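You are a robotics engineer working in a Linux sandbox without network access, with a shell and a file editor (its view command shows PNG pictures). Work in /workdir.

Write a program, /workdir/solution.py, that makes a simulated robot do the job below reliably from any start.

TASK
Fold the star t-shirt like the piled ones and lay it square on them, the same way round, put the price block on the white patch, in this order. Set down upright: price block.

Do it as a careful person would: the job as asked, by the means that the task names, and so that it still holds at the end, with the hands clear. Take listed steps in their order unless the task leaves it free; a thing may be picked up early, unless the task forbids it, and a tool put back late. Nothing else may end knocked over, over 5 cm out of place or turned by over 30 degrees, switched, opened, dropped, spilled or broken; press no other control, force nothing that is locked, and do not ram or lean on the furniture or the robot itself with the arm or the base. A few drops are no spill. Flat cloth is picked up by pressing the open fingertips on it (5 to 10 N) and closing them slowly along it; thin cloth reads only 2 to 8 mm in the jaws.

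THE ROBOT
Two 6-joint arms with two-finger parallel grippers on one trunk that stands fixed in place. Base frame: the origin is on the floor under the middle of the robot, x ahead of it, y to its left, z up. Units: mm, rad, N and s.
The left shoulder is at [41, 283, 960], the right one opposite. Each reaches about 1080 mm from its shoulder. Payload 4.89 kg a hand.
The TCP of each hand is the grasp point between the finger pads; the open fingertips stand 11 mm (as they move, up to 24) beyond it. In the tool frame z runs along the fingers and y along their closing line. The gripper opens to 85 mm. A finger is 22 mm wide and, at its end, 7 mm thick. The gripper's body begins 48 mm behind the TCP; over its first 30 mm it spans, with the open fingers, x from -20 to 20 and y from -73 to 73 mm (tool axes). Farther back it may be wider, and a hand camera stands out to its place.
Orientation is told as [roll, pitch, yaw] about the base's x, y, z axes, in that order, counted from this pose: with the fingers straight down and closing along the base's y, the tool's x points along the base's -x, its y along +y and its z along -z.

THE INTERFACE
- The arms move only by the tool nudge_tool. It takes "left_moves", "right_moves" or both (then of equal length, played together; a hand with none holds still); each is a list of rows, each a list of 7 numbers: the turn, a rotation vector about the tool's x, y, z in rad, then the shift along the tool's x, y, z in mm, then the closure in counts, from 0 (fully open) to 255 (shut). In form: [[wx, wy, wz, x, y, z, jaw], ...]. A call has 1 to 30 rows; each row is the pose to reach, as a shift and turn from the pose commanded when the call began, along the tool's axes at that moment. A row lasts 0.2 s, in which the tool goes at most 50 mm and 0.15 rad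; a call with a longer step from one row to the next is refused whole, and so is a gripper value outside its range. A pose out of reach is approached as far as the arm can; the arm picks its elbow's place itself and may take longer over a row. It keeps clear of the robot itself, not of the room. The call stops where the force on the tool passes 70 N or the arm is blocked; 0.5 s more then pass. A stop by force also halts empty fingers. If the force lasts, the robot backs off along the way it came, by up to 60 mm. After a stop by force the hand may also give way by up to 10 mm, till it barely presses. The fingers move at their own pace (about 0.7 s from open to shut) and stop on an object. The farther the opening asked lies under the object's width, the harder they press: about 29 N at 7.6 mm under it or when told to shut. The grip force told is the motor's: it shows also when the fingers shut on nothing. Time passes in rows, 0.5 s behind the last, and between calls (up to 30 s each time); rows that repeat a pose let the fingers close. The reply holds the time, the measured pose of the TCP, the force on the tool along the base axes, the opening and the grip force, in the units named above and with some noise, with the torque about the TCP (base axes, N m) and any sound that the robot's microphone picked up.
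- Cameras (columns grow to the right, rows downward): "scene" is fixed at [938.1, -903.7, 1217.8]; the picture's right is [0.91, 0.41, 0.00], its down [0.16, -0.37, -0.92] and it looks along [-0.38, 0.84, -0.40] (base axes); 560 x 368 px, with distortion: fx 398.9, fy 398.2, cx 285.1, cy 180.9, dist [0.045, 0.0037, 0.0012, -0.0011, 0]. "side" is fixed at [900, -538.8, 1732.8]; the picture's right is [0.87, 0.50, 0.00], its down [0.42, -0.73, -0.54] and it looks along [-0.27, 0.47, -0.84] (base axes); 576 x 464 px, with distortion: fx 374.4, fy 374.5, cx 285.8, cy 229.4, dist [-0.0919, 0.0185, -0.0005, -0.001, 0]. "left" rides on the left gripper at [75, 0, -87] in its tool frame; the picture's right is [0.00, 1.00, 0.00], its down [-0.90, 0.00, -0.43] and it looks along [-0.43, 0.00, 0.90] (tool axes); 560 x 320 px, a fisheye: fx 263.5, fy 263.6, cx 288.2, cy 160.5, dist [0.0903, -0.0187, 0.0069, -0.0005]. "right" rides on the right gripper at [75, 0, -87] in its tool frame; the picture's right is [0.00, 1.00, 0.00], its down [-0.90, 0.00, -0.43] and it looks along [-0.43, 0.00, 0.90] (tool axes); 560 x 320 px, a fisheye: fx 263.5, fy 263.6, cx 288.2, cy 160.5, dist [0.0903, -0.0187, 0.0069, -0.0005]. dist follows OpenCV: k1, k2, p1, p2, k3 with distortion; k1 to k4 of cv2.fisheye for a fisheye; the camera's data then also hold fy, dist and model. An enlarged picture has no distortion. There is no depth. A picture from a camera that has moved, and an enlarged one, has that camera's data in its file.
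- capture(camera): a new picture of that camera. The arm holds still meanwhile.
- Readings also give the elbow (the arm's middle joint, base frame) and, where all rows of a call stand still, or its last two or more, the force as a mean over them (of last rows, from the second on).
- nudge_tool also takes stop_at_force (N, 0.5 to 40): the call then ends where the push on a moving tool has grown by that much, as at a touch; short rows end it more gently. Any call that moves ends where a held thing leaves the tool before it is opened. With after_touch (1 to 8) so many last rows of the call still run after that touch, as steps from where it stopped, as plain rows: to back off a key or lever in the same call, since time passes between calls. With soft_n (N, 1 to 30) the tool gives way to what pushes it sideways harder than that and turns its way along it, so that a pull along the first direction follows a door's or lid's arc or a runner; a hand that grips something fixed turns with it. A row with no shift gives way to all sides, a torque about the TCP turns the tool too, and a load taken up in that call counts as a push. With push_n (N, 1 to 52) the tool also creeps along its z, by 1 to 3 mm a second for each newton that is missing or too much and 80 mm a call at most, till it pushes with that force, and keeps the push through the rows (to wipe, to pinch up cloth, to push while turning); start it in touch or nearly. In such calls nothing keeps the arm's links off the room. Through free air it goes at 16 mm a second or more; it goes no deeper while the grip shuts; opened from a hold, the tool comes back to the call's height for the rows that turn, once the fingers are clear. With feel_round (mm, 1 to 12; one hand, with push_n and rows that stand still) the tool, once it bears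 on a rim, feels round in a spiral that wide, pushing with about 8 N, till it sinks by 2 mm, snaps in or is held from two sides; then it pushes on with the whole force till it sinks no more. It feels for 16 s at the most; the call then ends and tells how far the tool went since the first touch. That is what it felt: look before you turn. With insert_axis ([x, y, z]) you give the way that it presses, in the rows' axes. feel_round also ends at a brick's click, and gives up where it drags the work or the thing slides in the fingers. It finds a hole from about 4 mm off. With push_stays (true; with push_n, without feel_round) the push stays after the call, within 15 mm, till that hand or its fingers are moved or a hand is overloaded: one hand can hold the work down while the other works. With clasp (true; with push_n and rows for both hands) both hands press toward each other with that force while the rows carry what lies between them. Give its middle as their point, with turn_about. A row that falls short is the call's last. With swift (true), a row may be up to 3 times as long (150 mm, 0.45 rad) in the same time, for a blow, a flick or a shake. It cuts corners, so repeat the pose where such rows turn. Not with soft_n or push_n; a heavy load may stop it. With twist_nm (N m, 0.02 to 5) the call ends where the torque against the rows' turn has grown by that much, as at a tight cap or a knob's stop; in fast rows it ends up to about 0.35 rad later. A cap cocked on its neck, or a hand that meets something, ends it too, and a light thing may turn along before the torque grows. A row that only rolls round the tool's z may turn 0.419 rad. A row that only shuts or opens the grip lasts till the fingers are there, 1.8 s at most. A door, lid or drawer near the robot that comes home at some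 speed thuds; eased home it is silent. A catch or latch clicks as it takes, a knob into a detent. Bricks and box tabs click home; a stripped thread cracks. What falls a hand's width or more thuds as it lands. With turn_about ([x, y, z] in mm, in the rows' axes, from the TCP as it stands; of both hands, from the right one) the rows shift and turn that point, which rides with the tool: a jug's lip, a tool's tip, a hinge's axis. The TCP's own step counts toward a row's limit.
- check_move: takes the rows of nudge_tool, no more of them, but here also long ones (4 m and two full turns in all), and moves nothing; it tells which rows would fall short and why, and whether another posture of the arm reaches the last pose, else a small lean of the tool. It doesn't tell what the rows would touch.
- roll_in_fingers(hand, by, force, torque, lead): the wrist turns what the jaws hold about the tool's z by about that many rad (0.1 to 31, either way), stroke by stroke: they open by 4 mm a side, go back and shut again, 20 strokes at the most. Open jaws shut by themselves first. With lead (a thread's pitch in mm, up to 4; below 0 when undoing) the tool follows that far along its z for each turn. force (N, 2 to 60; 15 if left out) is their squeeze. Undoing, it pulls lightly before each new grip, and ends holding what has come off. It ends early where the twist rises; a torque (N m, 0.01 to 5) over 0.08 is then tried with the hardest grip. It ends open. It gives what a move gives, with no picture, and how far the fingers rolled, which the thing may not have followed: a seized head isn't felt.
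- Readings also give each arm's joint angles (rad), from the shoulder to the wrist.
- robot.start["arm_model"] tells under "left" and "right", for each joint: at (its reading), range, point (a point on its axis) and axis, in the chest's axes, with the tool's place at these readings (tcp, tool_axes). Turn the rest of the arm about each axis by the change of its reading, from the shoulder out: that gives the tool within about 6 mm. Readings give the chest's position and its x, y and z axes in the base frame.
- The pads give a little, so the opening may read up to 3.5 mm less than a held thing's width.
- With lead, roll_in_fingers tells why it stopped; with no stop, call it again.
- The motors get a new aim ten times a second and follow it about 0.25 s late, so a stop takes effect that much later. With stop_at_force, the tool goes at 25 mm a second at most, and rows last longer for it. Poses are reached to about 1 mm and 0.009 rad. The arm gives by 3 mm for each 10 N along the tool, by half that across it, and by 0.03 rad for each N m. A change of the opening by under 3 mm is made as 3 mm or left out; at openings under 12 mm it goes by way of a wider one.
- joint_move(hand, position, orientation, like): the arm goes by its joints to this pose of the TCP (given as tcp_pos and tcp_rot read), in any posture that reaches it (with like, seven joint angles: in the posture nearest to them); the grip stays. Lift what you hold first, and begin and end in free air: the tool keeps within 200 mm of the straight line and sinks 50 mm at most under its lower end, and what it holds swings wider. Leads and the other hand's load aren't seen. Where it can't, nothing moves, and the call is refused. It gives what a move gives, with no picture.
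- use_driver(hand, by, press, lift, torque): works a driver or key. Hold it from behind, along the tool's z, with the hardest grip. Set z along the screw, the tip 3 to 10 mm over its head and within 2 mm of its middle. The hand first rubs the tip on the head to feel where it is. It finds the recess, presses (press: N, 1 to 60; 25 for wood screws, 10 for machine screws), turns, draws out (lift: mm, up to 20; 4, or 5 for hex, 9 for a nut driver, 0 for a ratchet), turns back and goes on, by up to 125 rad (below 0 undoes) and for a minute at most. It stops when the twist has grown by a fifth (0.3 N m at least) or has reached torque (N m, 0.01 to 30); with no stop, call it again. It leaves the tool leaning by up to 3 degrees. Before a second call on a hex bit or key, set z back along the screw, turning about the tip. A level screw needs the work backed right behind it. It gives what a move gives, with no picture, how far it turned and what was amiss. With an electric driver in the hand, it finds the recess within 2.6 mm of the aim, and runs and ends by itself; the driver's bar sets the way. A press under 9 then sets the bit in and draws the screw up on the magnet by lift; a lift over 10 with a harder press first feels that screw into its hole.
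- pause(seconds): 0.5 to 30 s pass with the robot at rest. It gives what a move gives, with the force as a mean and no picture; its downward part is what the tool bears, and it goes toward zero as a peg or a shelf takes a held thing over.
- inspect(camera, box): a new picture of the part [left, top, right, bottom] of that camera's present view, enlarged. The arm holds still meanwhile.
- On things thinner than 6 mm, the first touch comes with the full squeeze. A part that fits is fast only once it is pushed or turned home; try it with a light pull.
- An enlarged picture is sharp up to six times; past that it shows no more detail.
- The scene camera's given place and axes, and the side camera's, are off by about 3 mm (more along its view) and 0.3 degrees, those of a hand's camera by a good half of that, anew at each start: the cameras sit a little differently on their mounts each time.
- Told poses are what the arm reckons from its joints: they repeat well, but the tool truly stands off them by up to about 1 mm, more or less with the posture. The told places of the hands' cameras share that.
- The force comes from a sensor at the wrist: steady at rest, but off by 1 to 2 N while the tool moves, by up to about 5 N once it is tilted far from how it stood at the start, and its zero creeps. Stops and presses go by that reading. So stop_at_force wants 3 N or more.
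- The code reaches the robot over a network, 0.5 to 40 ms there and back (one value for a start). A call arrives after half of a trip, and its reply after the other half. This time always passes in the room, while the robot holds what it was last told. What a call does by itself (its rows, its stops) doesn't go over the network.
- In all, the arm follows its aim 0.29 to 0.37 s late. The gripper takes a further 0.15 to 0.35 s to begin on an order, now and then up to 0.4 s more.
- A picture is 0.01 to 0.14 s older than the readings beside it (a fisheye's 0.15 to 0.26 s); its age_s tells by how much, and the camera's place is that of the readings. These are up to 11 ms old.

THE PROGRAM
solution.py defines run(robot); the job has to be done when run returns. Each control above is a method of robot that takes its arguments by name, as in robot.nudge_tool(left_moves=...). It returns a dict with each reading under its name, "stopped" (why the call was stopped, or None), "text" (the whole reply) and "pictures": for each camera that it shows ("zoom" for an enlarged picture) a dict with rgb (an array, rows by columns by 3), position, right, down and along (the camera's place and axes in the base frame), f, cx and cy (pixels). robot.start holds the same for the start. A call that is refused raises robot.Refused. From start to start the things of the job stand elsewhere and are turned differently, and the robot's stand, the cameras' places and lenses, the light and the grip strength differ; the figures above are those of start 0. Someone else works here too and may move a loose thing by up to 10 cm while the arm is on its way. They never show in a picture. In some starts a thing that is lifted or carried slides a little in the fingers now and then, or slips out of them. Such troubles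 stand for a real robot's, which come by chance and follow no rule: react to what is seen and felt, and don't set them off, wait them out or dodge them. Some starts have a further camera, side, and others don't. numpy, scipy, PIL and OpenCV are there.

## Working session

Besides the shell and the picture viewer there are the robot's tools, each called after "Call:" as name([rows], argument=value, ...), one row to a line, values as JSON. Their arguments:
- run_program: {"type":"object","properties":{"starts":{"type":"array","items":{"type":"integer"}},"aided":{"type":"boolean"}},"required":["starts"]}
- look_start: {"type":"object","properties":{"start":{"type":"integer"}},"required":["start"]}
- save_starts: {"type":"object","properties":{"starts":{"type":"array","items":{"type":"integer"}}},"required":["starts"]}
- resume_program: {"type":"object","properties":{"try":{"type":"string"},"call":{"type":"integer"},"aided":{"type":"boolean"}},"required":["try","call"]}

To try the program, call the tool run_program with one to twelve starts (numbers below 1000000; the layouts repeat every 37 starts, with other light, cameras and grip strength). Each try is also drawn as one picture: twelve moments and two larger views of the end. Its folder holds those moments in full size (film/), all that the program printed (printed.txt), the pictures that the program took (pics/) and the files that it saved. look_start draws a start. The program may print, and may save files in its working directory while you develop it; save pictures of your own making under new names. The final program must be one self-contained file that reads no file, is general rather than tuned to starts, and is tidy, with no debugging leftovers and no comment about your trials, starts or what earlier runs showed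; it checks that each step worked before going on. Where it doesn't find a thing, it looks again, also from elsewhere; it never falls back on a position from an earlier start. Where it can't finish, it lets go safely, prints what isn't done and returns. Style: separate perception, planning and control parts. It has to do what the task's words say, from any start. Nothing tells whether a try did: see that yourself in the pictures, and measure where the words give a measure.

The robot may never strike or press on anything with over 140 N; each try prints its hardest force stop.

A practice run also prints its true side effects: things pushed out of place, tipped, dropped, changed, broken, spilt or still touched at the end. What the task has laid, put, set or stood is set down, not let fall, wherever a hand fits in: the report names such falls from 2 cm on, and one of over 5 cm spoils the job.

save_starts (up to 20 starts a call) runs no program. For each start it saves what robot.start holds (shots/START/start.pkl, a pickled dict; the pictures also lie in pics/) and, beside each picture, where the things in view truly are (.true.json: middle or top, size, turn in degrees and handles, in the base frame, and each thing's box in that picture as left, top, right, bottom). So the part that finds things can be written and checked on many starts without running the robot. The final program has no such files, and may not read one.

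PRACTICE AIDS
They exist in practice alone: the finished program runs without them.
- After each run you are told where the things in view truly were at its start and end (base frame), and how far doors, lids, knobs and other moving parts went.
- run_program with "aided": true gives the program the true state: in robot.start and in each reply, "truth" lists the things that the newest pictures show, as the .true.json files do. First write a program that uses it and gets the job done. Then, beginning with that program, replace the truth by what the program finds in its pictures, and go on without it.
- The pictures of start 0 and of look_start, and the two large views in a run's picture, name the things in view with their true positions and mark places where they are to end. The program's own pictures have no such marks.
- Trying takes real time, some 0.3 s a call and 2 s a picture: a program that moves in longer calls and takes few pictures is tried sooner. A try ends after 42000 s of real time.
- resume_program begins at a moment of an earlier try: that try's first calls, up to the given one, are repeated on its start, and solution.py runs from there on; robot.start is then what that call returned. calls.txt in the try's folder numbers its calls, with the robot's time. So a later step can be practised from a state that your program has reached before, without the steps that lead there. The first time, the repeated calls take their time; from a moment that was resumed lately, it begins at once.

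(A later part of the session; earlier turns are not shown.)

```bash
cd /workdir/dev; cat f1_geom.py f2_see.py
```

```text
"""Folds the star t-shirt onto the pile, then sets the price block on the white patch.

The tub is slid aside to make room. The shirt is passed from hand to hand by its lowest tips till
the hands hold two opposite corners, laid down askew, taken by a shoulder and the hem corner below
it, and spread chest up. It is doubled at the waist, pinched on the line of one side fold, and laid
on the pile in a to-and-fro stroke that turns both sides under. The tub then goes back.

Lengths are in mm and angles in rad. A bearing is an angle about the vertical, from the base's x.
"""
import cv2
import numpy as np
from scipy import ndimage, optimize
from scipy.spatial.transform import Rotation

HANDS = ("left", "right")
OTHER = {"left": "right", "right": "left"}
SIDE = {"left": 1, "right": -1}
UP = np.array([0.0, 0.0, 1.0])
FINGERS_DOWN = np.diag([-1.0, 1.0, -1.0])
JAW_WIDTH, PAD_HALF_WIDTH = 85.0, 11.0
CAMERA_IN_TOOL, CAMERA_SLANT = np.array([75.0, 0.0, -87.0]), 0.445

# Sizes of the things, along u and v of their frames, and their heights.
BOARD_SIZE, PATCH_SIZE, BLOCK_SIZE, TUB_SIZE = np.array([[335, 240], [45, 80], [26, 52], [217, 267]])
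BOARD_HEIGHT, BLOCK_HEIGHT, TUB_HEIGHT = 8.0, 30.0, 80.0
PATCH_TO_BOARD, PATCH_TO_PILE = 137.0, 170.0

# The shirt's frame lies midway between the collar's tips, with u towards the collar.
# Half of its outline runs from the middle of the neck round to the middle of the hem.
HALF_OUTLINE = [(-13, 0), (-10, 28), (0, 54), (-15, 73), (-25, 100), (-51, 155), (-68, 185), (-113, 253),
                (-198, 201), (-187, 163), (-440, 159), (-440, 0)]
NECK, CUFF, HEM = 1, 8, 11
SHIRT_LENGTH, SHIRT_HALF_WIDTH, STAR_DEPTH, STAR_RADIUS = 440.0, 160.0, 161.0, 57.0


class Trouble(Exception):
    """A step did not work out."""


# --------------------------------------------------------------------------
# Geometry
# --------------------------------------------------------------------------

def unit(v):
    return np.asarray(v, float) / (np.linalg.norm(v) + 1e-12)


def dist(a, b):
    return float(np.linalg.norm(np.subtract(a, b)))


def turn(vector):
    """Rotation matrix of a rotation vector."""
    return cv2.Rodrigues(np.asarray(vector, float))[0]


def rotvec(matrix):
    return Rotation.from_matrix(matrix).as_rotvec()


def wrap(angle, period=2 * np.pi):
    return (angle + period / 2) % period - period / 2


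def bearing(v):
    return float(np.arctan2(v[1], v[0]))


def heading(angle):
    return np.array([np.cos(angle), np.sin(angle), 0.0])


def at_height(p, z):
    return np.array([p[0], p[1], z], float)


def tool_frame(direction, tilt=0.0):
    """Fingers leaning by tilt towards the bearing direction, with the jaws closing level across it."""
    return turn(UP * direction) @ turn([0, -tilt, 0]) @ FINGERS_DOWN


def tip_reach(gap):
    """How far the fingertips stand beyond the TCP at an opening."""
    return 11.0 + 13.0 * (1 - (gap / JAW_WIDTH) ** 1.7)


class Frame:
    """A level frame: u runs along its bearing, v to the left of that, z up."""

    def __init__(self, origin, angle):
        self.origin, self.angle = np.array(origin, float), float(angle)
        self.u, self.v = heading(angle), heading(angle + np.pi / 2)

    def point(self, u, v, z=0.0):
        return self.origin + u * self.u + v * self.v + z * UP

    def local(self, p):
        d = np.asarray(p, float) - self.origin
        return np.stack([d @ self.u, d @ self.v], -1)

    def at(self, u, v, angle=0.0):
        """The frame with its origin at (u, v) of this one, turned by angle."""
        return Frame(self.point(u, v), self.angle + angle)

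    def under(self, p, angle=0.0):
        return self.at(*self.local(p), angle)

    def beyond(self, p, size):
        """How far points lie outside a rectangle of that size about the origin; below zero inside it."""
        return (np.abs(self.local(p)) - size / 2).max(-1)


class Kinematics:
    """One arm's joints, to tell beforehand whether a pose can be reached."""

    JOINTS = [0, 1, 3, 4, 5, 6]

    def __init__(self, model, chest):
        self.rest = np.array(model["at"])[self.JOINTS]
        self.limits = np.array(model["range"])[self.JOINTS] + [0.08, -0.08]
        self.limits[2, 0] = 0.25  # the elbow stays a little bent
        self.points = np.array(model["point"])[self.JOINTS] + chest
        self.axes = np.array([unit(a) for a in model["axis"]])[self.JOINTS]
        self.tcp = np.array(model["tcp"]) + chest
        self.tool = Rotation.from_matrix(np.array(model["tool_axes"]).T).as_matrix()
        self.base = self.points[0]

    def forward(self, q):
        rot, shift, points, axes = np.eye(3), np.zeros(3), [], []
        for point, axis, angle in zip(self.points, self.axes, q - self.rest):
            points.append(rot @ point + shift)
            axes.append(rot @ axis)
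            step = turn(axis * angle)
            shift = rot @ (point - step @ point) + shift
            rot = rot @ step
        return rot @ self.tcp + shift, rot @ self.tool, np.array(points), np.array(axes)

    def solve(self, p, rot):
        """Joint angles for a pose, or None."""
        q = self.rest.copy()
        for _ in range(40):
            now, now_rot, points, axes = self.forward(q)
            error = np.r_[(p - now) / 300, cv2.Rodrigues(rot @ now_rot.T)[0].ravel()]
            if np.abs(error).max() < 2e-3:
                return q
            jac = np.vstack([np.cross(axes, now - points).T / 300, axes.T])
            step = jac.T @ np.linalg.solve(jac @ jac.T + 1e-3 * np.eye(6), error)
            q = np.clip(q + step * min(1, 0.5 / np.abs(step).max()), *self.limits.T)
        return None

    def reaches(self, p, rot):
        """Whether a pose can be reached with a little to spare."""
        return self.solve(p + 6 * heading(self.outward(p)), rot) is not None

    def outward(self, p):
        """Bearing from the arm's base to a point."""
        return bearing(p - self.base)

    def radius(self, p):
        return np.linalg.norm((p - self.base)[..., :2], axis=-1)


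# --------------------------------------------------------------------------
# Perception
# --------------------------------------------------------------------------

BLUE, DEEP_BLUE = 0.15, 0.22


def project(pic, points):
    """Pixels (column, row) of points in a hand camera's picture, fisheye or enlarged."""
    d = np.asarray(points, float) - pic["position"]
    x, y, z = d @ pic["right"], d @ pic["down"], d @ pic["along"]
    if pic.get("model") == "fisheye":
        r = np.hypot(x, y) + 1e-9
        t = np.minimum(np.arctan2(r, z), 1.5)
        scale = t * np.polyval([*pic["dist"][::-1], 1], t**2) / r
    else:
        scale = 1 / np.maximum(z, 1e-3)
    pixels = np.stack([pic["cx"] + pic["f"] * x * scale, pic["cy"] + pic.get("fy", pic["f"]) * y * scale], -1)
    return np.clip(pixels, -1e4, 1e4)


def ray(pic, pixel):
    """The direction through a pixel of a fisheye picture."""
    lens = np.array([[pic["f"], 0, pic["cx"]], [0, pic["fy"], pic["cy"]], [0, 0, 1]])
    x, y = cv2.fisheye.undistortPoints(np.array([[pixel]], float), lens, np.array(pic["dist"], float)).ravel()
    return unit(np.array([x, y, 1]) @ [pic["right"], pic["down"], pic["along"]])


def triangulate(pics, directions):
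    """Where rays from the pictures' cameras meet, or None if they pass each other."""
    across = [np.eye(3) - np.outer(d, d) for d in directions]
    point = np.linalg.solve(sum(across), sum(m @ pic["position"] for m, pic in zip(across, pics)))
    miss = max(np.linalg.norm(m @ (point - pic["position"])) for m, pic in zip(across, pics))
    return point if miss < 15 else None


def blueness(rgb):
    rgb = cv2.GaussianBlur(rgb.astype(np.float32), (0, 0), 1.0)
    return (rgb[..., 2] - rgb[..., 0]) / (rgb[..., 2] + rgb[..., 0] + 20)


def largest(mask, structure=None):
    """The largest connected part of a mask."""
    labels, count = ndimage.label(mask, structure)
    return labels == np.bincount(labels.ravel())[1:].argmax() + 1 if count else mask


def resample(line, step=3.0):
    """Evenly spaced points along a line of complex points."""
    run = np.r_[0, np.cumsum(np.abs(np.diff(line)))]
    at = np.arange(0, run[-1], step)
    return np.interp(at, run, line.real) + 1j * np.interp(at, run, line.imag)


def outline(first, last):
    """A stretch of the shirt's outline between two corners; those on its right side count below zero."""
    half = np.array([complex(*p) for p in HALF_OUTLINE])
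    return resample(np.r_[half[:0:-1].conj(), half][HEM + first:HEM + last + 1])


class TopView:
    """A picture redrawn to scale at the height z of a frame; rows run along its u, columns along its v."""

    def __init__(self, pic, frame, u_range, v_range, z=0.0, step=1.5):
        self.frame, self.step = frame, step
        self.u, self.v = np.meshgrid(np.arange(*u_range, step), np.arange(*v_range, step), indexing="ij")
        self.points = frame.point(self.u[..., None], self.v[..., None])
        pixels = project(pic, self.points + z * UP).astype(np.float32)
        self.rgb = cv2.remap(pic["rgb"], pixels[..., 0], pixels[..., 1], cv2.INTER_LINEAR)
        self.seen = ((pixels >= 0) & (pixels <= np.array(pic["rgb"].shape[1::-1]) - 1)).all(-1)

    def sample(self, image, points):
        """An image's values at complex points (u + iv)."""
        cells = [(points.real - self.u[0, 0]) / self.step, (points.imag - self.v[0, 0]) / self.step]
        return ndimage.map_coordinates(image, cells, order=1, mode="nearest")


class Silhouette:
    """The largest stretch of blue cloth in a top view, or in a part of it."""

    def __init__(self, view, within=True):
        blue = ndimage.binary_opening((blueness(view.rgb) > BLUE) & within, iterations=2)
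        self.view, self.mask = view, ndimage.binary_fill_holes(largest(blue))
        self.area = self.mask.sum() * view.step**2
        inner, outer = (ndimage.distance_transform_edt(m) for m in (self.mask, ~self.mask))
        self.depth = ndimage.gaussian_filter(inner - outer, 0.8) * view.step

    def middle(self):
        return self.view.points[self.mask].mean(0)

    def rim(self):
        """The boundary as complex points (u + iv), anticlockwise."""
        if self.area < 2000:
            raise Trouble("no shirt is in view")
        cells = cv2.findContours(self.mask.astype(np.uint8), cv2.RETR_EXTERNAL, cv2.CHAIN_APPROX_NONE)[0][0][:, 0]
        rim = ndimage.gaussian_filter1d((self.view.u + 1j * self.view.v)[cells[:, 1], cells[:, 0]], 1.5, mode="wrap")
        return resample(rim if np.sum((rim.conj() * np.roll(rim, -1)).imag) > 0 else rim[::-1])

    def rim_in(self, frame):
        rim = self.rim()[:, None]
        return frame.local(self.view.frame.point(rim.real, rim.imag))

    def fit(self, shape, about):
        """The frame near the bearing about in which a stretch of outline lies best on the rim, and the share that does."""
        rim, middle = self.rim(), shape.mean()
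        stretches = rim[(np.arange(len(rim))[:, None] + np.arange(len(shape))) % len(rim)]
        centres = stretches.mean(1)

        def gaps(x):
            return self.view.sample(self.depth, x[0] + 1j * x[1] + np.exp(1j * x[2]) * (shape - middle))

        guesses = np.stack([centres.real, centres.imag, np.angle(stretches @ (shape - middle).conj())])
        cost = np.minimum(np.abs(gaps(guesses[..., None])), 15).mean(1)
        swing = np.abs(wrap(self.view.frame.angle + guesses[2] - about))
        cost[swing > max(0.5, swing.min())] = np.inf
        lows = np.flatnonzero(np.isfinite(cost) & (cost == ndimage.minimum_filter1d(cost, 9, mode="wrap")))
        best = min((optimize.least_squares(gaps, guesses[:, i], loss="cauchy", f_scale=2.5, x_scale=[1, 1, 0.01])
                    for i in lows[np.argsort(cost[lows])[:5]]), key=lambda fit: fit.cost)
        u, v, angle = best.x
        origin = u + 1j * v - np.exp(1j * angle) * middle
        return self.view.frame.at(origin.real, origin.imag, angle), np.mean(np.abs(best.fun) < 5)


def find_star(view, about):
    """The shirt's frame as told by the star on its chest, near the bearing about, or None."""
    tint, cells = blueness(view.rgb), view.u + 1j * view.v
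    printed = np.clip((DEEP_BLUE - tint) / 0.14, 0, 1)
    on_cloth = ndimage.uniform_filter(printed, int(130 / view.step)) < 0.55
    core = np.where(on_cloth, ndimage.gaussian_filter(tint, 6 / view.step), 1)
    yellow = np.clip(core.min() + 0.2 - tint, 0, None) * (np.abs(cells - cells.flat[core.argmin()]) < 25)
    if core.min() > 0 or not yellow.any():
        return None
    middle = np.average(cells, weights=yellow)
    weight = printed * (np.abs(cells - middle) < STAR_RADIUS - 9)
    five_points = np.sum(weight * (cells - middle)**5) / np.sum(weight * np.abs(cells - middle)**5)
    if abs(five_points) < 0.45:
        return None
    angle = about + wrap(view.frame.angle + np.angle(five_points) / 5 - about, 0.4 * np.pi)
    return view.frame.at(middle.real, middle.imag, angle - view.frame.angle).at(STAR_DEPTH, 0)


def lowest_tip(pics, top, floor, slant, step=4.0):
    """The lowest tip of the shirt that hangs from top, carved from level pictures, or None.

    A tip counts as lower by slant for each mm that it is nearer to the last camera."""
    across = np.arange(-180, 181, step)
    heights = np.arange(floor, top[2] - 120, step)
    grid = np.stack(np.meshgrid(top[0] + across, top[1] + across, heights, indexing="ij"), -1)
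    cells = np.arange(grid.size // 3)
    for pic in pics:
        blue = blueness(pic["rgb"]) > DEEP_BLUE
        openings = cv2.GaussianBlur(pic["rgb"], (0, 0), 1.0).max(-1) < 35
        cloth = ndimage.binary_dilation(blue, iterations=30, mask=blue | openings)
        swaying = ndimage.maximum_filter1d(cloth, 9, axis=1)
        pixels = project(pic, grid.reshape(-1, 3)[cells])
        cells = cells[ndimage.map_coordinates(swaying, pixels.T[::-1], order=0)]
    solid = np.zeros(grid.shape[:3], bool)
    solid.flat[cells] = True
    body = largest(solid, np.ones((3, 3, 3)))
    if body.sum() * step**3 < 2e4:
        return None
    points = grid[body]
    score = points[:, 2] + slant * points @ heading(bearing(top - pics[-1]["position"]))
    near = np.linalg.norm(points - points[score.argmin()], axis=1) < 50
    tip = np.average(points[near], 0, np.exp((score.min() - score[near]) / 2))
    return at_height(tip, points[np.linalg.norm(points - tip, axis=1) < 14, 2].min())


def against_ring(depth):
    inside, ring = depth > 0, (depth <= 0) & (depth > -9)
    return inside / inside.sum() - ring / ring.sum()


def along_outline(depth):
    line = np.exp(-(depth / 2.5)**2)
    return line / line.sum()


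def find_rectangle(view, size, layers, least, rounding=0.0, within=True):
    """The frame of the rectangle that fits a top view best, or None if its score is under least.

    A layer is an image with a function that weighs its cells by their depth in the rectangle."""
    reach = int((np.hypot(*size) / 2 + 10) / view.step)
    span = np.arange(-reach, reach + 1) * view.step

    def scores(angle):
        cells = (span[:, None] + 1j * span) * np.exp(-1j * angle)
        a, b = np.abs(cells.real) - size[0] / 2 + rounding, np.abs(cells.imag) - size[1] / 2 + rounding
        depth = rounding - np.hypot(np.maximum(a, 0), np.maximum(b, 0)) - np.minimum(np.maximum(a, b), 0)
        total = sum(cv2.filter2D(image.astype(np.float32), -1, weigh(depth), borderType=cv2.BORDER_REPLICATE)
                    for image, weigh in layers)
        return total * (view.seen & within)

    angle = 0.0
    for turns in np.linspace(-np.pi / 2, np.pi / 2, 40), np.linspace(-0.06, 0.06, 9):
        angle = max(angle + turns, key=lambda a: scores(a).max())
    score = scores(angle)
    best = score.argmax()
    return view.frame.at(view.u.flat[best], view.v.flat[best], angle) if score.max() > least else None


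def find_patch(view):
    """The white patch's frame, or None."""
    white = np.log(view.rgb.min(-1) + 20.0) - np.abs(blueness(view.rgb))
    white[~view.seen] = np.median(white)
    return find_rectangle(view, PATCH_SIZE, [(white, against_ring)], 0.5)


def find_tub(view):
    """The frame of the tub, which is paler than the wood and whose rim shows as a thin white line, or None."""
    white, tint = np.log(view.rgb.min(-1) + 20.0), blueness(view.rgb)
    thin = np.minimum((white - ndimage.grey_opening(white, int(11 / view.step) | 1)) / 0.1, 1)
    pale = np.clip((tint - np.percentile(tint[view.seen], 25)) / 0.06, 0, 1)
    seen = ndimage.binary_erosion(view.seen, iterations=4)
    return find_rectangle(view, TUB_SIZE, [(thin * seen, along_outline), (pale * seen, against_ring)], 0.6, 18)


def find_block(view):
    """The frame of the price block, whose top is redder than what is around it and sharply edged, or None."""
    light = np.log(cv2.GaussianBlur(view.rgb.astype(np.float32), (0, 0), 1.0 / view.step) + 10)
    warmth = light[..., 0] - light[..., 2]
    wood = np.median(warmth[warmth >= min(0.1, warmth.max())])
    on_board = ndimage.binary_fill_holes((warmth < 0.5 * wood) & view.seen)
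    lit = light[..., 0] > ndimage.maximum_filter(light[..., 0], int(30 / view.step)) - 0.7
    redder = np.clip((warmth - wood * np.where(on_board, 0.2, 1)) / 0.12, 0, 1) * lit
    slope = np.linalg.norm(np.gradient(light, view.step, axis=(0, 1)), axis=0).max(-1)
    free = view.seen & ~ndimage.binary_fill_holes(blueness(view.rgb) > BLUE)
    layers = [(redder, against_ring), (np.minimum(slope / 0.03, 1), along_outline)]
    return find_rectangle(view, BLOCK_SIZE, layers, 1.3, 2, ndimage.binary_erosion(free, iterations=int(20 / view.step)))


def find_edge(view):
    """The frame whose v axis is the last long straight edge as u grows, where the table begins, or None."""
    change = ndimage.gaussian_filter(np.log(view.rgb + 10.0), (3 / view.step, 6 / view.step, 0), order=(1, 0, 0))
    inside = ndimage.binary_erosion(view.seen, iterations=8, border_value=1)
    sharpness = np.linalg.norm(change, axis=-1) / view.step * inside
    middle, slopes = view.v[0].mean(), np.arange(-0.2, 0.2, 0.005)
    scores = np.array([np.percentile(view.sample(sharpness, view.u + slope * (view.v - middle) + 1j * view.v), 30, 1)
                       for slope in slopes])
    best = scores.max(0)
    peaks = np.flatnonzero((best == ndimage.maximum_filter1d(best, 21)) & (best > max(0.02, 0.5 * best.max())))
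    if not peaks.size:
        return None
    return view.frame.at(view.u[peaks[-1], 0], middle, -np.arctan(slopes[scores[:, peaks[-1]].argmax()]))


def find_board(pics):
    """From two high pictures: the frame that points from the white patch to the star on the pile, and how
    much higher that star lies. None if they don't show both."""
    directions = []
    for pic in pics:
        blue = blueness(pic["rgb"]) > BLUE
        print_on_cloth = largest(ndimage.binary_fill_holes(blue) & ~blue)
        if print_on_cloth.sum() < 50:
            return None
        directions.append(ray(pic, ndimage.center_of_mass(print_on_cloth)[::-1]))
    star = triangulate(pics, directions)
    if star is None:
        return None
    patches = [find_patch(TopView(pic, Frame(star - 40 * UP, 0), (-190, 190), (-190, 190), step=2.0)) for pic in pics]
    if None in patches:
        return None
    patch = triangulate(pics, [unit(p.origin - pic["position"]) for p, pic in zip(patches, pics)])
    if patch is None or not 10 < star[2] - patch[2] < 70 or not 80 < dist(star, patch) < 170:
        return None
    return Frame(patch, bearing(star - patch)), star[2] - patch[2]


def find_pile(view):
    """The pile's frame and size, and the frame of its top shirt, or None."""
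    shirt = find_star(view, view.frame.angle)
    if shirt is None:
        return None
    rim = Silhouette(view).rim_in(shirt)
    return shirt.at(*(rim.max(0) + rim.min(0)) / 2), np.ptp(rim, axis=0), shirt


def find_doubled(rim):
    """From the doubled shirt's rim in its own frame: u of the waist fold and of the open end, both on its right side.

    None if it is not evenly doubled."""
    edge = rim[(rim[:, 0] < -185) & (np.abs(rim[:, 1]) < 110)]
    if len(edge) < 50 or rim[np.abs(rim[:, 1]) < 100, 0].max() > 25:
        return None
    slope, waist = np.polyfit(edge[:, 1], edge[:, 0], 1)
    if abs(slope) > 0.15 or abs(waist + SHIRT_LENGTH / 2) > 25:
        return None
    return waist + slope * SIDE_FOLD, rim[np.abs(rim[:, 1] + 112) < 11, 0].max(initial=-SHIRT_LENGTH)


def misfit(view, site):
    """By how much the top shirt sticks out past the pile or lies off the place of the one below it."""
    shirt = find_star(view, site.pile.angle)
    if shirt is None:
        return np.inf
    overhang = (np.abs(Silhouette(view).rim_in(site.pile)) - site.pile_size / 2).max()
    offsets = [site.pile_shirt.local(shirt.point(u, 0)) - [u, 0] for u in (0, -site.pile_size[0])]
    return max(overhang, np.abs(offsets).max())
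```

```bash
cd /workdir/dev; cat f3_plan.py f4_rig.py
```

```text
# --------------------------------------------------------------------------
# Planning. A waypoint is (TCP, orientation, opening); what it leaves out or gives as None is kept.
# A grip is (fingertips, orientation), and an arm leans outwards from it as far as its reach needs.
# --------------------------------------------------------------------------

HANG_HEIGHT = 620.0
SIDE_FOLD = -95.0
FULL_REACH = 1078.0
SIDE_LEANS = [{"left": left, "right": right} for left, right in ((0, 0), (0.3, 0.2), (0.55, 0.35), (0.8, 0.5))]

# Where the hands take the two ends of the pinched side fold over the pile, as (v, z): out to the left
# while the loose side settles, then back to the right.
STROKE = {"left": [(-8, 335), (162, 168), (64, 110), (-16, 55), (-84, 24)],
          "right": [(-52, 335), (118, 168), (55, 110), (-20, 55), (-72, 24)]}


class Site:
    """What stands where, as last seen."""

    def __init__(self):
        self.table = None  # on the near edge, with u onto the table; the free room begins a half board to its left
        self.table_end = None  # v of the table's left end
        self.patch = self.board_home = self.board_aside = self.tub = self.tub_home = None
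        self.pile = self.pile_size = self.pile_shirt = None  # at the height of the pile's top

    def tub_aside(self):
        """Where the tub is out of the way and still stands safely."""
        return self.table.at(np.clip(self.table.local(self.tub_home.origin)[0], 190, 260), self.table_end - 72)

    def board(self):
        """The frame on the table under the middle of the board that carries the pile and the patch."""
        return self.table.under(self.patch.point(PATCH_TO_BOARD, 0), self.patch.angle - self.table.angle)

    def board_to(self, goal):
        """How far the board has to go to the left to stand abreast of a frame."""
        return (goal.origin - self.board().origin) @ self.table.v

    def on_support(self, block):
        """The block's frame at the height of what it stands on."""
        support = self.patch if self.board().beyond(block.origin, BOARD_SIZE) < 0 else self.table
        return support.under(block.origin, block.angle - support.angle)


def stands_within(block, spot):
    """Whether the block stands wholly on a spot of the patch's size."""
    corners = [block.point(a * BLOCK_SIZE[0] / 2, b * BLOCK_SIZE[1] / 2) for a in (-1, 1) for b in (-1, 1)]
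    return spot.beyond(corners, PATCH_SIZE).max() < 1


def lean(arm, tip, rot, least=0.0, gap=0.0):
    """The waypoint for a grip."""
    axis = np.cross(heading(arm.outward(tip)), UP)
    for tilt in np.arange(least, 1.45, 0.05):
        leaning = turn(axis * tilt) @ rot
        if arm.reaches(tip - leaning[:, 2] * tip_reach(gap), leaning):
            return tip - leaning[:, 2] * tip_reach(gap), leaning, gap
    raise Trouble("a place is out of reach")


def least_tilt(arm, tip, direction, start=0.0):
    """The least tilt along a bearing, from start on, at which the fingers reach a point from above; or None."""
    outwards = np.sign(np.cos(arm.outward(tip) - direction))
    for tilt in start + outwards * np.arange(0, 1.0, 0.05):
        rot = tool_frame(direction, tilt)
        if all(arm.reaches(tip + UP * z - rot[:, 2] * 22, rot) for z in (0, 60)):
            return tilt
    return None


def view_from_above(arm, points, direction, steepest=1.5):
    """The waypoint from which the hand's camera sees the points, as steeply as the reach allows."""
    ahead, aside = heading(direction), heading(direction + np.pi / 2)
    for slope in np.arange(steepest, 0.5, -0.08):
        for distance in range(300, 700, 20):
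            camera = points.mean(0) - distance * (ahead * np.cos(slope) - UP * np.sin(slope))
            angles = np.arctan2((points - camera) @ ahead, camera[2] - points[:, 2])
            if np.ptp(angles) < 0.68 and np.abs((points - camera) @ aside).max() < distance:
                break
        rot = tool_frame(direction, angles.max() - 0.1 - CAMERA_SLANT)
        if arm.reaches(camera - rot @ CAMERA_IN_TOOL + 8 * UP, rot):
            return camera - rot @ CAMERA_IN_TOOL, rot, JAW_WIDTH
    raise Trouble("a view is out of reach")


def view_from_beside(point, direction):
    """The waypoint from which the hand's camera looks level at a point."""
    rot = tool_frame(direction, np.pi / 2 - CAMERA_SLANT)
    return point - 300 * heading(direction) - rot @ CAMERA_IN_TOOL, rot, JAW_WIDTH


def parking(arms, table, hand):
    tip = table.point(0, 640 if hand == "left" else -20, 230)
    return lean(arms[hand], tip, tool_frame(table.angle), gap=JAW_WIDTH)


def hanging_place(arms, table):
    """The frame on the table over which both arms can best get at a hanging shirt."""
    def cost(place):
        radii = [arm.radius(place.origin) for arm in arms.values()]
        return dist(place.origin, table.point(170, 300)) + 5 * (max(690 - min(radii), 0) + max(max(radii) - 950, 0))

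    return min((table.at(u, v) for u in range(130, 420, 10) for v in range(0, 400, 10)), key=cost)


def abreast(frame, u, z, width, rots=None):
    """Grips on both sides of a frame's u axis."""
    return {h: (frame.point(u, SIDE[h] * width / 2, z), rots[h] if rots else tool_frame(frame.angle)) for h in HANDS}


def way_through(arms, steps):
    """Both hands' waypoints for steps of (grips, least lean)."""
    return {h: [lean(arms[h], *grips[h], least) for grips, least in steps] for h in HANDS}


def in_reach(arms, grips):
    if any(arms[h].radius(tip) > 1065 for h, (tip, _) in grips.items()):
        return False
    try:
        return bool(way_through(arms, [(grips, 0.6)]))
    except Trouble:
        return False


def ways_apart(arms, table, choices):
    """Ways for hands that work close together, for choices of (steps of grips, how far each hand leans to its side)."""
    for steps, leans in choices:
        if any(arms[h].radius(grips[h][0]) > FULL_REACH for grips in steps for h in HANDS):
            continue
        rolls = {h: turn(table.u * -SIDE[h] * leans[h]) for h in HANDS}
        try:
            yield {h: [lean(arms[h], grips[h][0], rolls[h] @ grips[h][1]) for grips in steps] for h in HANDS}
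        except Trouble:
            continue


def askew_lay(arms, table, place, width):
    """Two ways that draw the shirt, held by opposite corners, over the table's edge and onto the table.

    The line of the hands is turned so that the left arm does not end over the shoulder, which the right one takes next."""
    wanted = np.clip((500 - table.local(arms["left"].base)[1]) / 400, 0, 0.3)
    options = [(u, angle) for u in range(310, 200, -10) for angle in np.arange(wanted, -0.4, -0.05)]
    for u, angle in sorted(options, key=lambda o: -o[0] - 100 * o[1]):
        frame = table.at(u, 375 + 70 * max(angle, 0), angle)
        if in_reach(arms, abreast(frame, 0, 25, width)):
            level = abreast(table.at(table.local(place.origin)[0], 355), 0, 390, width - 50)
            return (way_through(arms, [(level, 0.8), (abreast(frame, -335, 355, width - 30), 0.4)]),
                    way_through(arms, [(abreast(frame, along, z, width), least)
                                       for along, z, least in ((-325, 290, 0.3), (-85, 70, 0.2), (0, 25, 0.2))]))
    raise Trouble("the table is out of reach")


def flat_lay(arms, table, grips):
    """Two ways that lift the shirt by one side and draw it out flat towards the table's edge."""
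    rots = {"left": tool_frame(table.angle), "right": tool_frame(table.angle + np.pi / 2)}
    lane, width, held = table.at(0, 395), 368, dist(grips["left"][0], grips["right"][0]) - 4
    far = next((u for u in range(380, 200, -10) if in_reach(arms, abreast(lane, u, 380, width + 12, rots))), 200)
    raised = {h: (at_height(tip, table.origin[2] + 150), rot) for h, (tip, rot) in grips.items()}
    return (way_through(arms, [(raised, 0.2), (abreast(lane, far - 60, 400, held, rots), 0.5),
                               (abreast(lane, far, 400, width, rots), 0.6)]),
            way_through(arms, [(abreast(lane, u, z, width, rots), least)
                               for u, z, least in ((far, 370, 0.6), (100, 70, 0.4), (20, 22, 0.2))]))


class Pinch:
    """Fingers that close on cloth at a point, from an opening span, across the bearing direction.

    The finger to the right of that bearing runs lower by drop. The hand tilts along the bearing by tilt at
    least, and further the way of the sign of apart where the other hand is in its way."""

    def __init__(self, point, direction, span, drop=0.0, tilt=0.0, apart=0):
        self.point, self.direction, self.span, self.drop = point, direction, span, drop
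        self.least, self.tilt, self.apart = tilt, tilt, apart

    def settle(self, arm, more=0.0):
        """Chooses the tilt; returns whether the point can be reached."""
        self.tilt = least_tilt(arm, self.point, self.direction, self.least + more * self.apart)
        return self.tilt is not None

    def waypoint(self, lift=0.0, share=1.0):
        gap = self.span * share
        rot = turn(heading(self.direction) * self.drop / (max(gap, 14) + 7)) @ tool_frame(self.direction, self.tilt)
        lift += 0.8 * PAD_HALF_WIDTH * abs(rot[2, 0])
        return self.point + UP * lift - rot[:, 2] * tip_reach(gap), rot, gap


def waist_pinches(table, shirt, rim):
    """Where to take the spread shirt at both ends of the line that halves it."""
    waist = -218
    across = rim[np.abs(rim[:, 0] - waist) < 10, 1]
    hem = rim[np.abs(rim[:, 1]) < 60, 0].min()
    if abs(hem + SHIRT_LENGTH) > 45 or across.max() < SHIRT_HALF_WIDTH - 30 or across.min() > SIDE_FOLD - 10:
        raise Trouble("the shirt does not lie flat")
    near = max(across.min(), -SHIRT_HALF_WIDTH) + 16
    near += max(16 - table.local(shirt.point(waist, near))[0], 0)
    far = min(across.max(), SHIRT_HALF_WIDTH) - 17
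    direction = shirt.angle + np.pi / 2
    return {"left": Pinch(shirt.point(waist, far, 3), direction, 32),
            "right": Pinch(shirt.point(waist, near, 3), direction, 32, apart=1)}


def side_pinches(shirt, waist, shoulder=-26):
    """Where to take the doubled shirt on its right side fold: next to the waist, at u = waist, and at u = shoulder."""
    return {"left": Pinch(shirt.point(waist + 20, SIDE_FOLD, 5), shirt.angle, 34, tilt=0.3, apart=1),
            "right": Pinch(shirt.point(shoulder, SIDE_FOLD, 5), shirt.angle + 0.55, 42, drop=2.5, apart=-1)}


def half_lay(arms, table, shirt, pinches, shift):
    """Ways that lift the shirt at its waist and lay it down doubled, chest up, where it can be pinched again."""
    ends = {h: shirt.local(pinch.point) for h, pinch in pinches.items()}
    middle, width = (ends["left"] + ends["right"]) / 2, dist(ends["left"], ends["right"]) + 6
    start = shirt.at(*middle)

    def grips(frame, u, z, tilted=0.0):
        return abreast(frame, u, z, width, {h: tool_frame(frame.angle + np.pi / 2, pinches[h].tilt * tilted) for h in HANDS})

    def choices():
        options = [(v, angle, leans) for v in (440, 410, 480, 520, 560) if v >= 380 + shift
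                   for angle in (0, -0.15, 0.15, 0.3, 0.45) for leans in SIDE_LEANS]
        for v, angle, leans in sorted(options, key=lambda o: abs(o[0] - 440) / 150 + 2 * abs(o[1]) + o[2]["left"]):
            fold = table.at(178, v, angle - np.pi / 2)
            next_pinches = side_pinches(fold.at(SHIRT_LENGTH / 2, 15), -SHIRT_LENGTH / 2)
            if all(pinch.settle(arms[h]) for h, pinch in next_pinches.items()):
                goal = fold.at(0, middle[1])
                yield [grips(start, 0, 60, 1.0), grips(start, 60, 250, 0.5), grips(goal, 280, 255),
                       grips(goal, 265, 215), grips(goal, 95, 60), grips(goal, 0, 20)], leans

    return ways_apart(arms, table, choices())


def pile_lay(arms, site, shirt, pinches, waist):
    """Choices of ways that lift the doubled shirt by its side fold, and of ways that take it onto the pile."""
    left, right = pinches["left"], pinches["right"]
    half = (dist(left.point, right.point) + 5) / 2
    start = shirt.under((left.point + right.point) / 2)
    goal = site.pile.at(shirt.local(start.origin)[0] - waist / 2 + 5, 0)
    twist, high = right.direction - shirt.angle, goal.origin[2] - start.origin[2] + 365
    stroke = np.array([STROKE[h] for h in HANDS], float).swapaxes(0, 1)

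    def grips(frame, spots, share=0.0, back=0.0):
        """Both ends at their (v, z), with the hands that share of the way from their first tilts to their last."""
        return {"left": (frame.point(-half, *spots[0]), tool_frame(frame.angle, left.tilt * (1 - share) + back * share)),
                "right": (frame.point(half, *spots[1]),
                          tool_frame(frame.angle + twist * (1 - 0.7 * share), right.tilt * (1 - share)))}

    def carry(back):
        first, last, swing = start.point(0, 110), goal.point(0, stroke[0, 1, 0]), wrap(goal.angle - start.angle)
        steps = [grips(start.under(first + s * (last - first), s * swing), [(0, high)] * 2, s, back) for s in np.arange(1, 7) / 6]
        return steps + [grips(goal, spots, 1.0, back) for spots in stroke]

    rise = [grips(start, [spot] * 2) for spot in ((0, 90), (70, 220), (110, high - 30))]
    back = min(least_tilt(arms["left"], goal.point(-half, stroke[-1, 0, 0]), goal.angle, 0.3) or 0.7, 0.7)
    choices = (back, 0, 0.3), (0.3, 0.2, 0.3), (0.15, 0.35, 0.3), (0, 0.55, 0.4), (0, 0.8, 0.5)
    return (ways_apart(arms, site.table, ((rise, leans) for leans in SIDE_LEANS)),
            ways_apart(arms, site.table, ((carry(tilt), dict(zip(HANDS, leans))) for tilt, *leans in choices)))


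def needed_room(arm, site):
    """How far to the right the board has to go for the right arm to reach the spread shirt and the pile's far end."""
    for room in (0, 100, 150):
        collar = site.pile.point(92, STROKE["right"][1][0] - room)
        if arm.radius(site.table.point(75, 390 - room)) < 1025 and arm.radius(collar) < FULL_REACH:
            return room
    raise Trouble("the right arm does not reach enough of the table")


def needed_shift(arm, site):
    """How far to the left the board has to go, once the shirt is doubled, for the left arm to reach the stroke's end."""
    corner = site.board_aside.point(PATCH_TO_PILE - PATCH_TO_BOARD - 92, STROKE["left"][-1][0] - 5)
    if arm.radius(corner) < 1040:
        return 0
    return next((shift for shift in (60, 80) if arm.radius(corner + shift * site.table.v) < 1025), 100)


def board_push(arms, board, distance):
    """The hand that pushes the board to the left by that much, its orientation, and its places before and after."""
    side = np.sign(distance)
    rot, touch = tool_frame(board.angle + side * np.pi / 2, 0.2), -side * (BOARD_SIZE[1] / 2 + PAD_HALF_WIDTH)
    tips = np.array([board.point(15, v, 3) for v in (touch - 16 * side, touch + distance)])
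    hand = "left" if side < 0 and arms["right"].radius(tips).max() > 980 else "right"
    rot = lean(arms[hand], max(tips, key=arms[hand].radius) + 20 * UP, rot)[1]
    return hand, rot, *(tips - rot[:, 2] * tip_reach(0))


def wall_grips(arm, tubs):
    """The poses in which the fingers straddle the right wall of the tub, for its places."""
    walls = [tub.point(0, -TUB_SIZE[1] / 2, TUB_HEIGHT - 8) for tub in tubs]
    tilts = [least_tilt(arm, wall - 22 * UP, tub.angle) for wall, tub in zip(walls, tubs)]
    if None in tilts:
        raise Trouble("the tub is out of reach")
    return [(wall, tool_frame(tub.angle, max(tilts) + 0.1)) for wall, tub in zip(walls, tubs)]


def shoulder_grip(shirt, chest_up=True):
    """The hand and the point by which a lying shirt is best taken up anew: the right hand at its left shoulder."""
    return "right", shirt.point(-45, 100 if chest_up else -100)


def belly_grip(shirt, u):
    """The same for a shirt that lies smooth and chest up: the left hand below the star and to the right of it."""
    return "left", shirt.point(u, -70)


def pick_up_pinch(arms, site, shirt, first, near):
    """The hand and the pinch that take a lying shirt well inside its silhouette, as near to a point as can be."""
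    view = shirt.view
    free = ((shirt.depth > 15) & (view.u > 25) & (np.abs(site.tub.beyond(view.points, TUB_SIZE)) > 50)
            & (site.board().beyond(view.points, BOARD_SIZE) > 45))
    for hand in first, OTHER[first]:
        points = view.points[free & (arms[hand].radius(view.points) < 1030)]
        if len(points):
            point = points[np.linalg.norm(points - near, axis=1).argmin()]
            return hand, Pinch(point + 12 * UP, arms[hand].outward(point), 40)
    raise Trouble("the shirt lies where no hand can take it")


def block_grip(arm, block, near):
    """The pose in which the fingers take the block across its width, with the hand's bearing near that one."""
    direction = near + wrap(block.angle + np.pi / 2 - near, np.pi)
    p, rot = block.point(0, 0, BLOCK_HEIGHT - 3), tool_frame(direction)
    if not arm.reaches(p, rot):
        raise Trouble("the price block is out of reach")
    return p, rot


# --------------------------------------------------------------------------
# Control
# --------------------------------------------------------------------------

class Rig:
    """The two arms and their cameras."""

    def __init__(self, robot):
        self.robot, self.state = robot, robot.start
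        chest = np.array(robot.start["chest position"], float)
        self.arms = {h: Kinematics(robot.start["arm_model"][h], chest) for h in HANDS}
        self.aim = {h: self.measured(h) for h in HANDS}
        self.opening = {h: min(self.gap(h), JAW_WIDTH) for h in HANDS}

    def measured(self, hand):
        rot = Rotation.from_euler("xyz", self.state[hand + "_tcp_rot"]).as_matrix()
        return np.array(self.state[hand + "_tcp_pos"], float), rot @ FINGERS_DOWN

    def tip(self, hand):
        p, rot = self.aim[hand]
        return p + rot[:, 2] * tip_reach(self.opening[hand])

    def gap(self, hand):
        return self.state[hand + "_finger_gap"]

    def holds(self, hand):
        return self.opening[hand] < 1 and self.gap(hand) > 0.8

    def _call(self, control, **arguments):
        try:
            reply = getattr(self.robot, control)(**arguments)
        except self.robot.Refused as refusal:
            raise Trouble(f"the robot refused a call: {refusal}") from refusal
        if "left_tcp_pos" in reply:
            self.state = reply
        return reply

    def _rows(self, paths):
        moves = {}
        for hand, path in paths.items():
            origin, axes = self.aim[hand]
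            moves[hand + "_moves"] = [[*map(float, rotvec(axes.T @ rot)), *map(float, axes.T @ (p - origin)),
                                       int(round(255 * (1 - gap / JAW_WIDTH)))] for p, rot, gap in path]
        return moves

    def route(self, ways, speed=240.0, rest=0):
        """One pose a row through the waypoints of one or both hands, which pass them together."""
        now = {h: (*self.aim[h], self.opening[h]) for h in ways}
        paths = {h: [] for h in ways}
        for k in range(max(map(len, ways.values()))):
            ahead = {}
            for hand, way in ways.items():
                goal = (*way[min(k, len(way) - 1)], None, None)
                ahead[hand] = tuple(old if new is None else new for old, new in zip(now[hand], goal))
            spins = {h: rotvec(now[h][1].T @ ahead[h][1]) for h in ways}
            count = int(np.ceil(max(max(dist(now[h][0], ahead[h][0]) / (0.2 * speed),
                                        np.linalg.norm(spins[h]) / 0.145, 1) for h in ways)))
            for hand in ways:
                (p, rot, gap), (q, _, new_gap) = now[hand], ahead[hand]
                for s in np.arange(1, count + 1) / count:
                    paths[hand].append((p + s * (q - p), rot @ turn(s * spins[hand]), gap + s * (new_gap - gap)))
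                now[hand] = paths[hand][-1]
        return {h: path + path[-1:] * rest for h, path in paths.items()}

    def play(self, paths, **options):
        """Runs the rows. With stop_at_force, returns whether a touch ended them."""
        for first in range(0, max(map(len, paths.values())), 30):
            parts = {h: path[first:first + 30] for h, path in paths.items()}
            reply = self._call("nudge_tool", **self._rows(parts), **options)
            stopped, short = reply["stopped"], "short" in reply["text"]
            for hand, part in parts.items():
                p, rot, gap = part[-1]
                self.aim[hand] = self.measured(hand) if stopped or short or options else (p, rot)
                self.opening[hand] = min(self.gap(hand), JAW_WIDTH) if stopped and self.gap(hand) > 30 else gap
            if stopped and "stop_at_force" in options:
                return True
            if stopped or any(dist(self.aim[h][0], part[-1][0]) > 45 for h, part in parts.items()):
                raise Trouble(f"a move ended early: {stopped or 'a pose is out of reach'}")
        return False

    def move(self, ways, speed=240.0, rest=0, **options):
        return self.play(self.route(ways, speed, rest), **options)

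    def carry(self, ways, speed=200.0, rest=0):
        """A move with something in each moving hand, which has to be there still at its end."""
        self.move(ways, speed, rest)
        if not all(map(self.holds, ways)):
            raise Trouble("the load slipped out of a hand")

    def shut(self, hand):
        """Shuts the fingers and waits till they are there."""
        self.move({hand: [(None, None, 0)]}, rest=1)
        if self.gap(hand) > 3:
            self.move({hand: [(None, None, 0)]})

    def is_clear(self, ways):
        """Whether the arms can go these ways without getting in each other's."""
        paths = self.route(ways)
        count = max(map(len, paths.values()))
        picks = np.linspace(count - 1, 0, min(count, 30)).round().astype(int)[::-1]
        rows = self._rows({h: [path[k] for k in picks] for h, path in paths.items()})
        return "short" not in self._call("check_move", **rows)["text"]

    def first_clear(self, choices):
        for ways in choices:
            if self.is_clear(ways):
                return ways
        raise Trouble("the arms find no clear way")

    def make_way(self, ways, **pace):
        """A move of empty hands, which go one after the other if they would get in each other's way."""
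        if len(ways) < 2 or self.is_clear(ways):
            self.move(ways, **pace)
            return
        for hand in HANDS[::-1] if self.is_clear({"right": ways["right"]}) else HANDS:
            self.move({hand: ways[hand]}, **pace)

    def feel_height(self, hand, point):
        """The height of the surface a little below a point."""
        p, rot, gap = lean(self.arms[hand], point, tool_frame(self.arms[hand].outward(point)), gap=30.0)
        self.move({hand: [(p + 80 * UP, rot, gap), (p,)]})
        touched = self.move({hand: [(p - 45 * UP,)]}, 15, stop_at_force=4)
        height = self.tip(hand)[2] - PAD_HALF_WIDTH * abs(rot[2, 0]) - 1
        self.move({hand: [(p + 80 * UP,)]})
        if not touched:
            raise Trouble("the table is not to be felt")
        return height

    def pinch(self, pinches):
        """Presses the open fingertips on cloth, closes them along it and eases it up. Returns whether each hand has some."""
        for more in (0, 0.25, 0.5, 0.7, 0.9):
            if not all(pinch.settle(self.arms[h], more) for h, pinch in pinches.items()):
                raise Trouble("the cloth is out of reach")
            if self.is_clear({h: [pinch.waypoint(70), pinch.waypoint()] for h, pinch in pinches.items()}):
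                break
        self.move({h: [pinch.waypoint(70)] for h, pinch in pinches.items()})
        self.move({h: [pinch.waypoint(13), pinch.waypoint()] for h, pinch in pinches.items()})
        paths = {}
        for hand, pinch in pinches.items():
            closing = [pinch.waypoint(share=share) for share in (1, 1, 0.8, 0.6, 0.42, 0, 0, 0, 0)]
            paths[hand] = [(self.aim[hand][0] + p - closing[0][0], rot, gap) for p, rot, gap in closing]
        self.play(paths, push_n=7)
        try:
            self.carry({h: [(self.aim[h][0] + 24 * UP,)] for h in pinches}, 30, rest=1)
        except Trouble:
            return False
        return True

    def let_go(self, hands, gap):
        """Opens the hands, draws them back along their fingers and raises them as far as there is room."""
        back, up = {}, {}
        for hand in hands:
            p, rot = self.aim[hand]
            back[hand] = [(p + UP * 0.5, None, gap), (p,), (p + UP * 0.5,), (p - rot[:, 2] * 35,)]
            up[hand] = [lean(self.arms[hand], p - rot[:, 2] * 11 + UP * 100, rot, gap=gap)]
        if self.is_clear({h: back[h] + up[h] for h in hands}):
            self.move({h: back[h] + up[h] for h in hands}, speed=150)
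            return
        self.move(back, speed=150)
        for hand in HANDS[::-1]:
            if hand in hands and self.is_clear({hand: up[hand]}):
                self.move({hand: up[hand]}, speed=150)

    def capture(self, hand):
        return self._call("capture", camera=hand)["pictures"][hand]

    def enlarge(self, hand, points):
        """An enlarged picture of the part of the hand camera's view that holds these points."""
        whole = self.capture(hand)
        pixels, size = project(whole, points), np.array(whole["rgb"].shape[1::-1])
        low = np.clip(pixels.min(0) - 25, 0, size - 30)
        high = np.clip(pixels.max(0) + 25, low + 30, size)
        return self._call("inspect", camera=hand, box=[int(x) for x in (*low, *high)])["pictures"]["zoom"]
```

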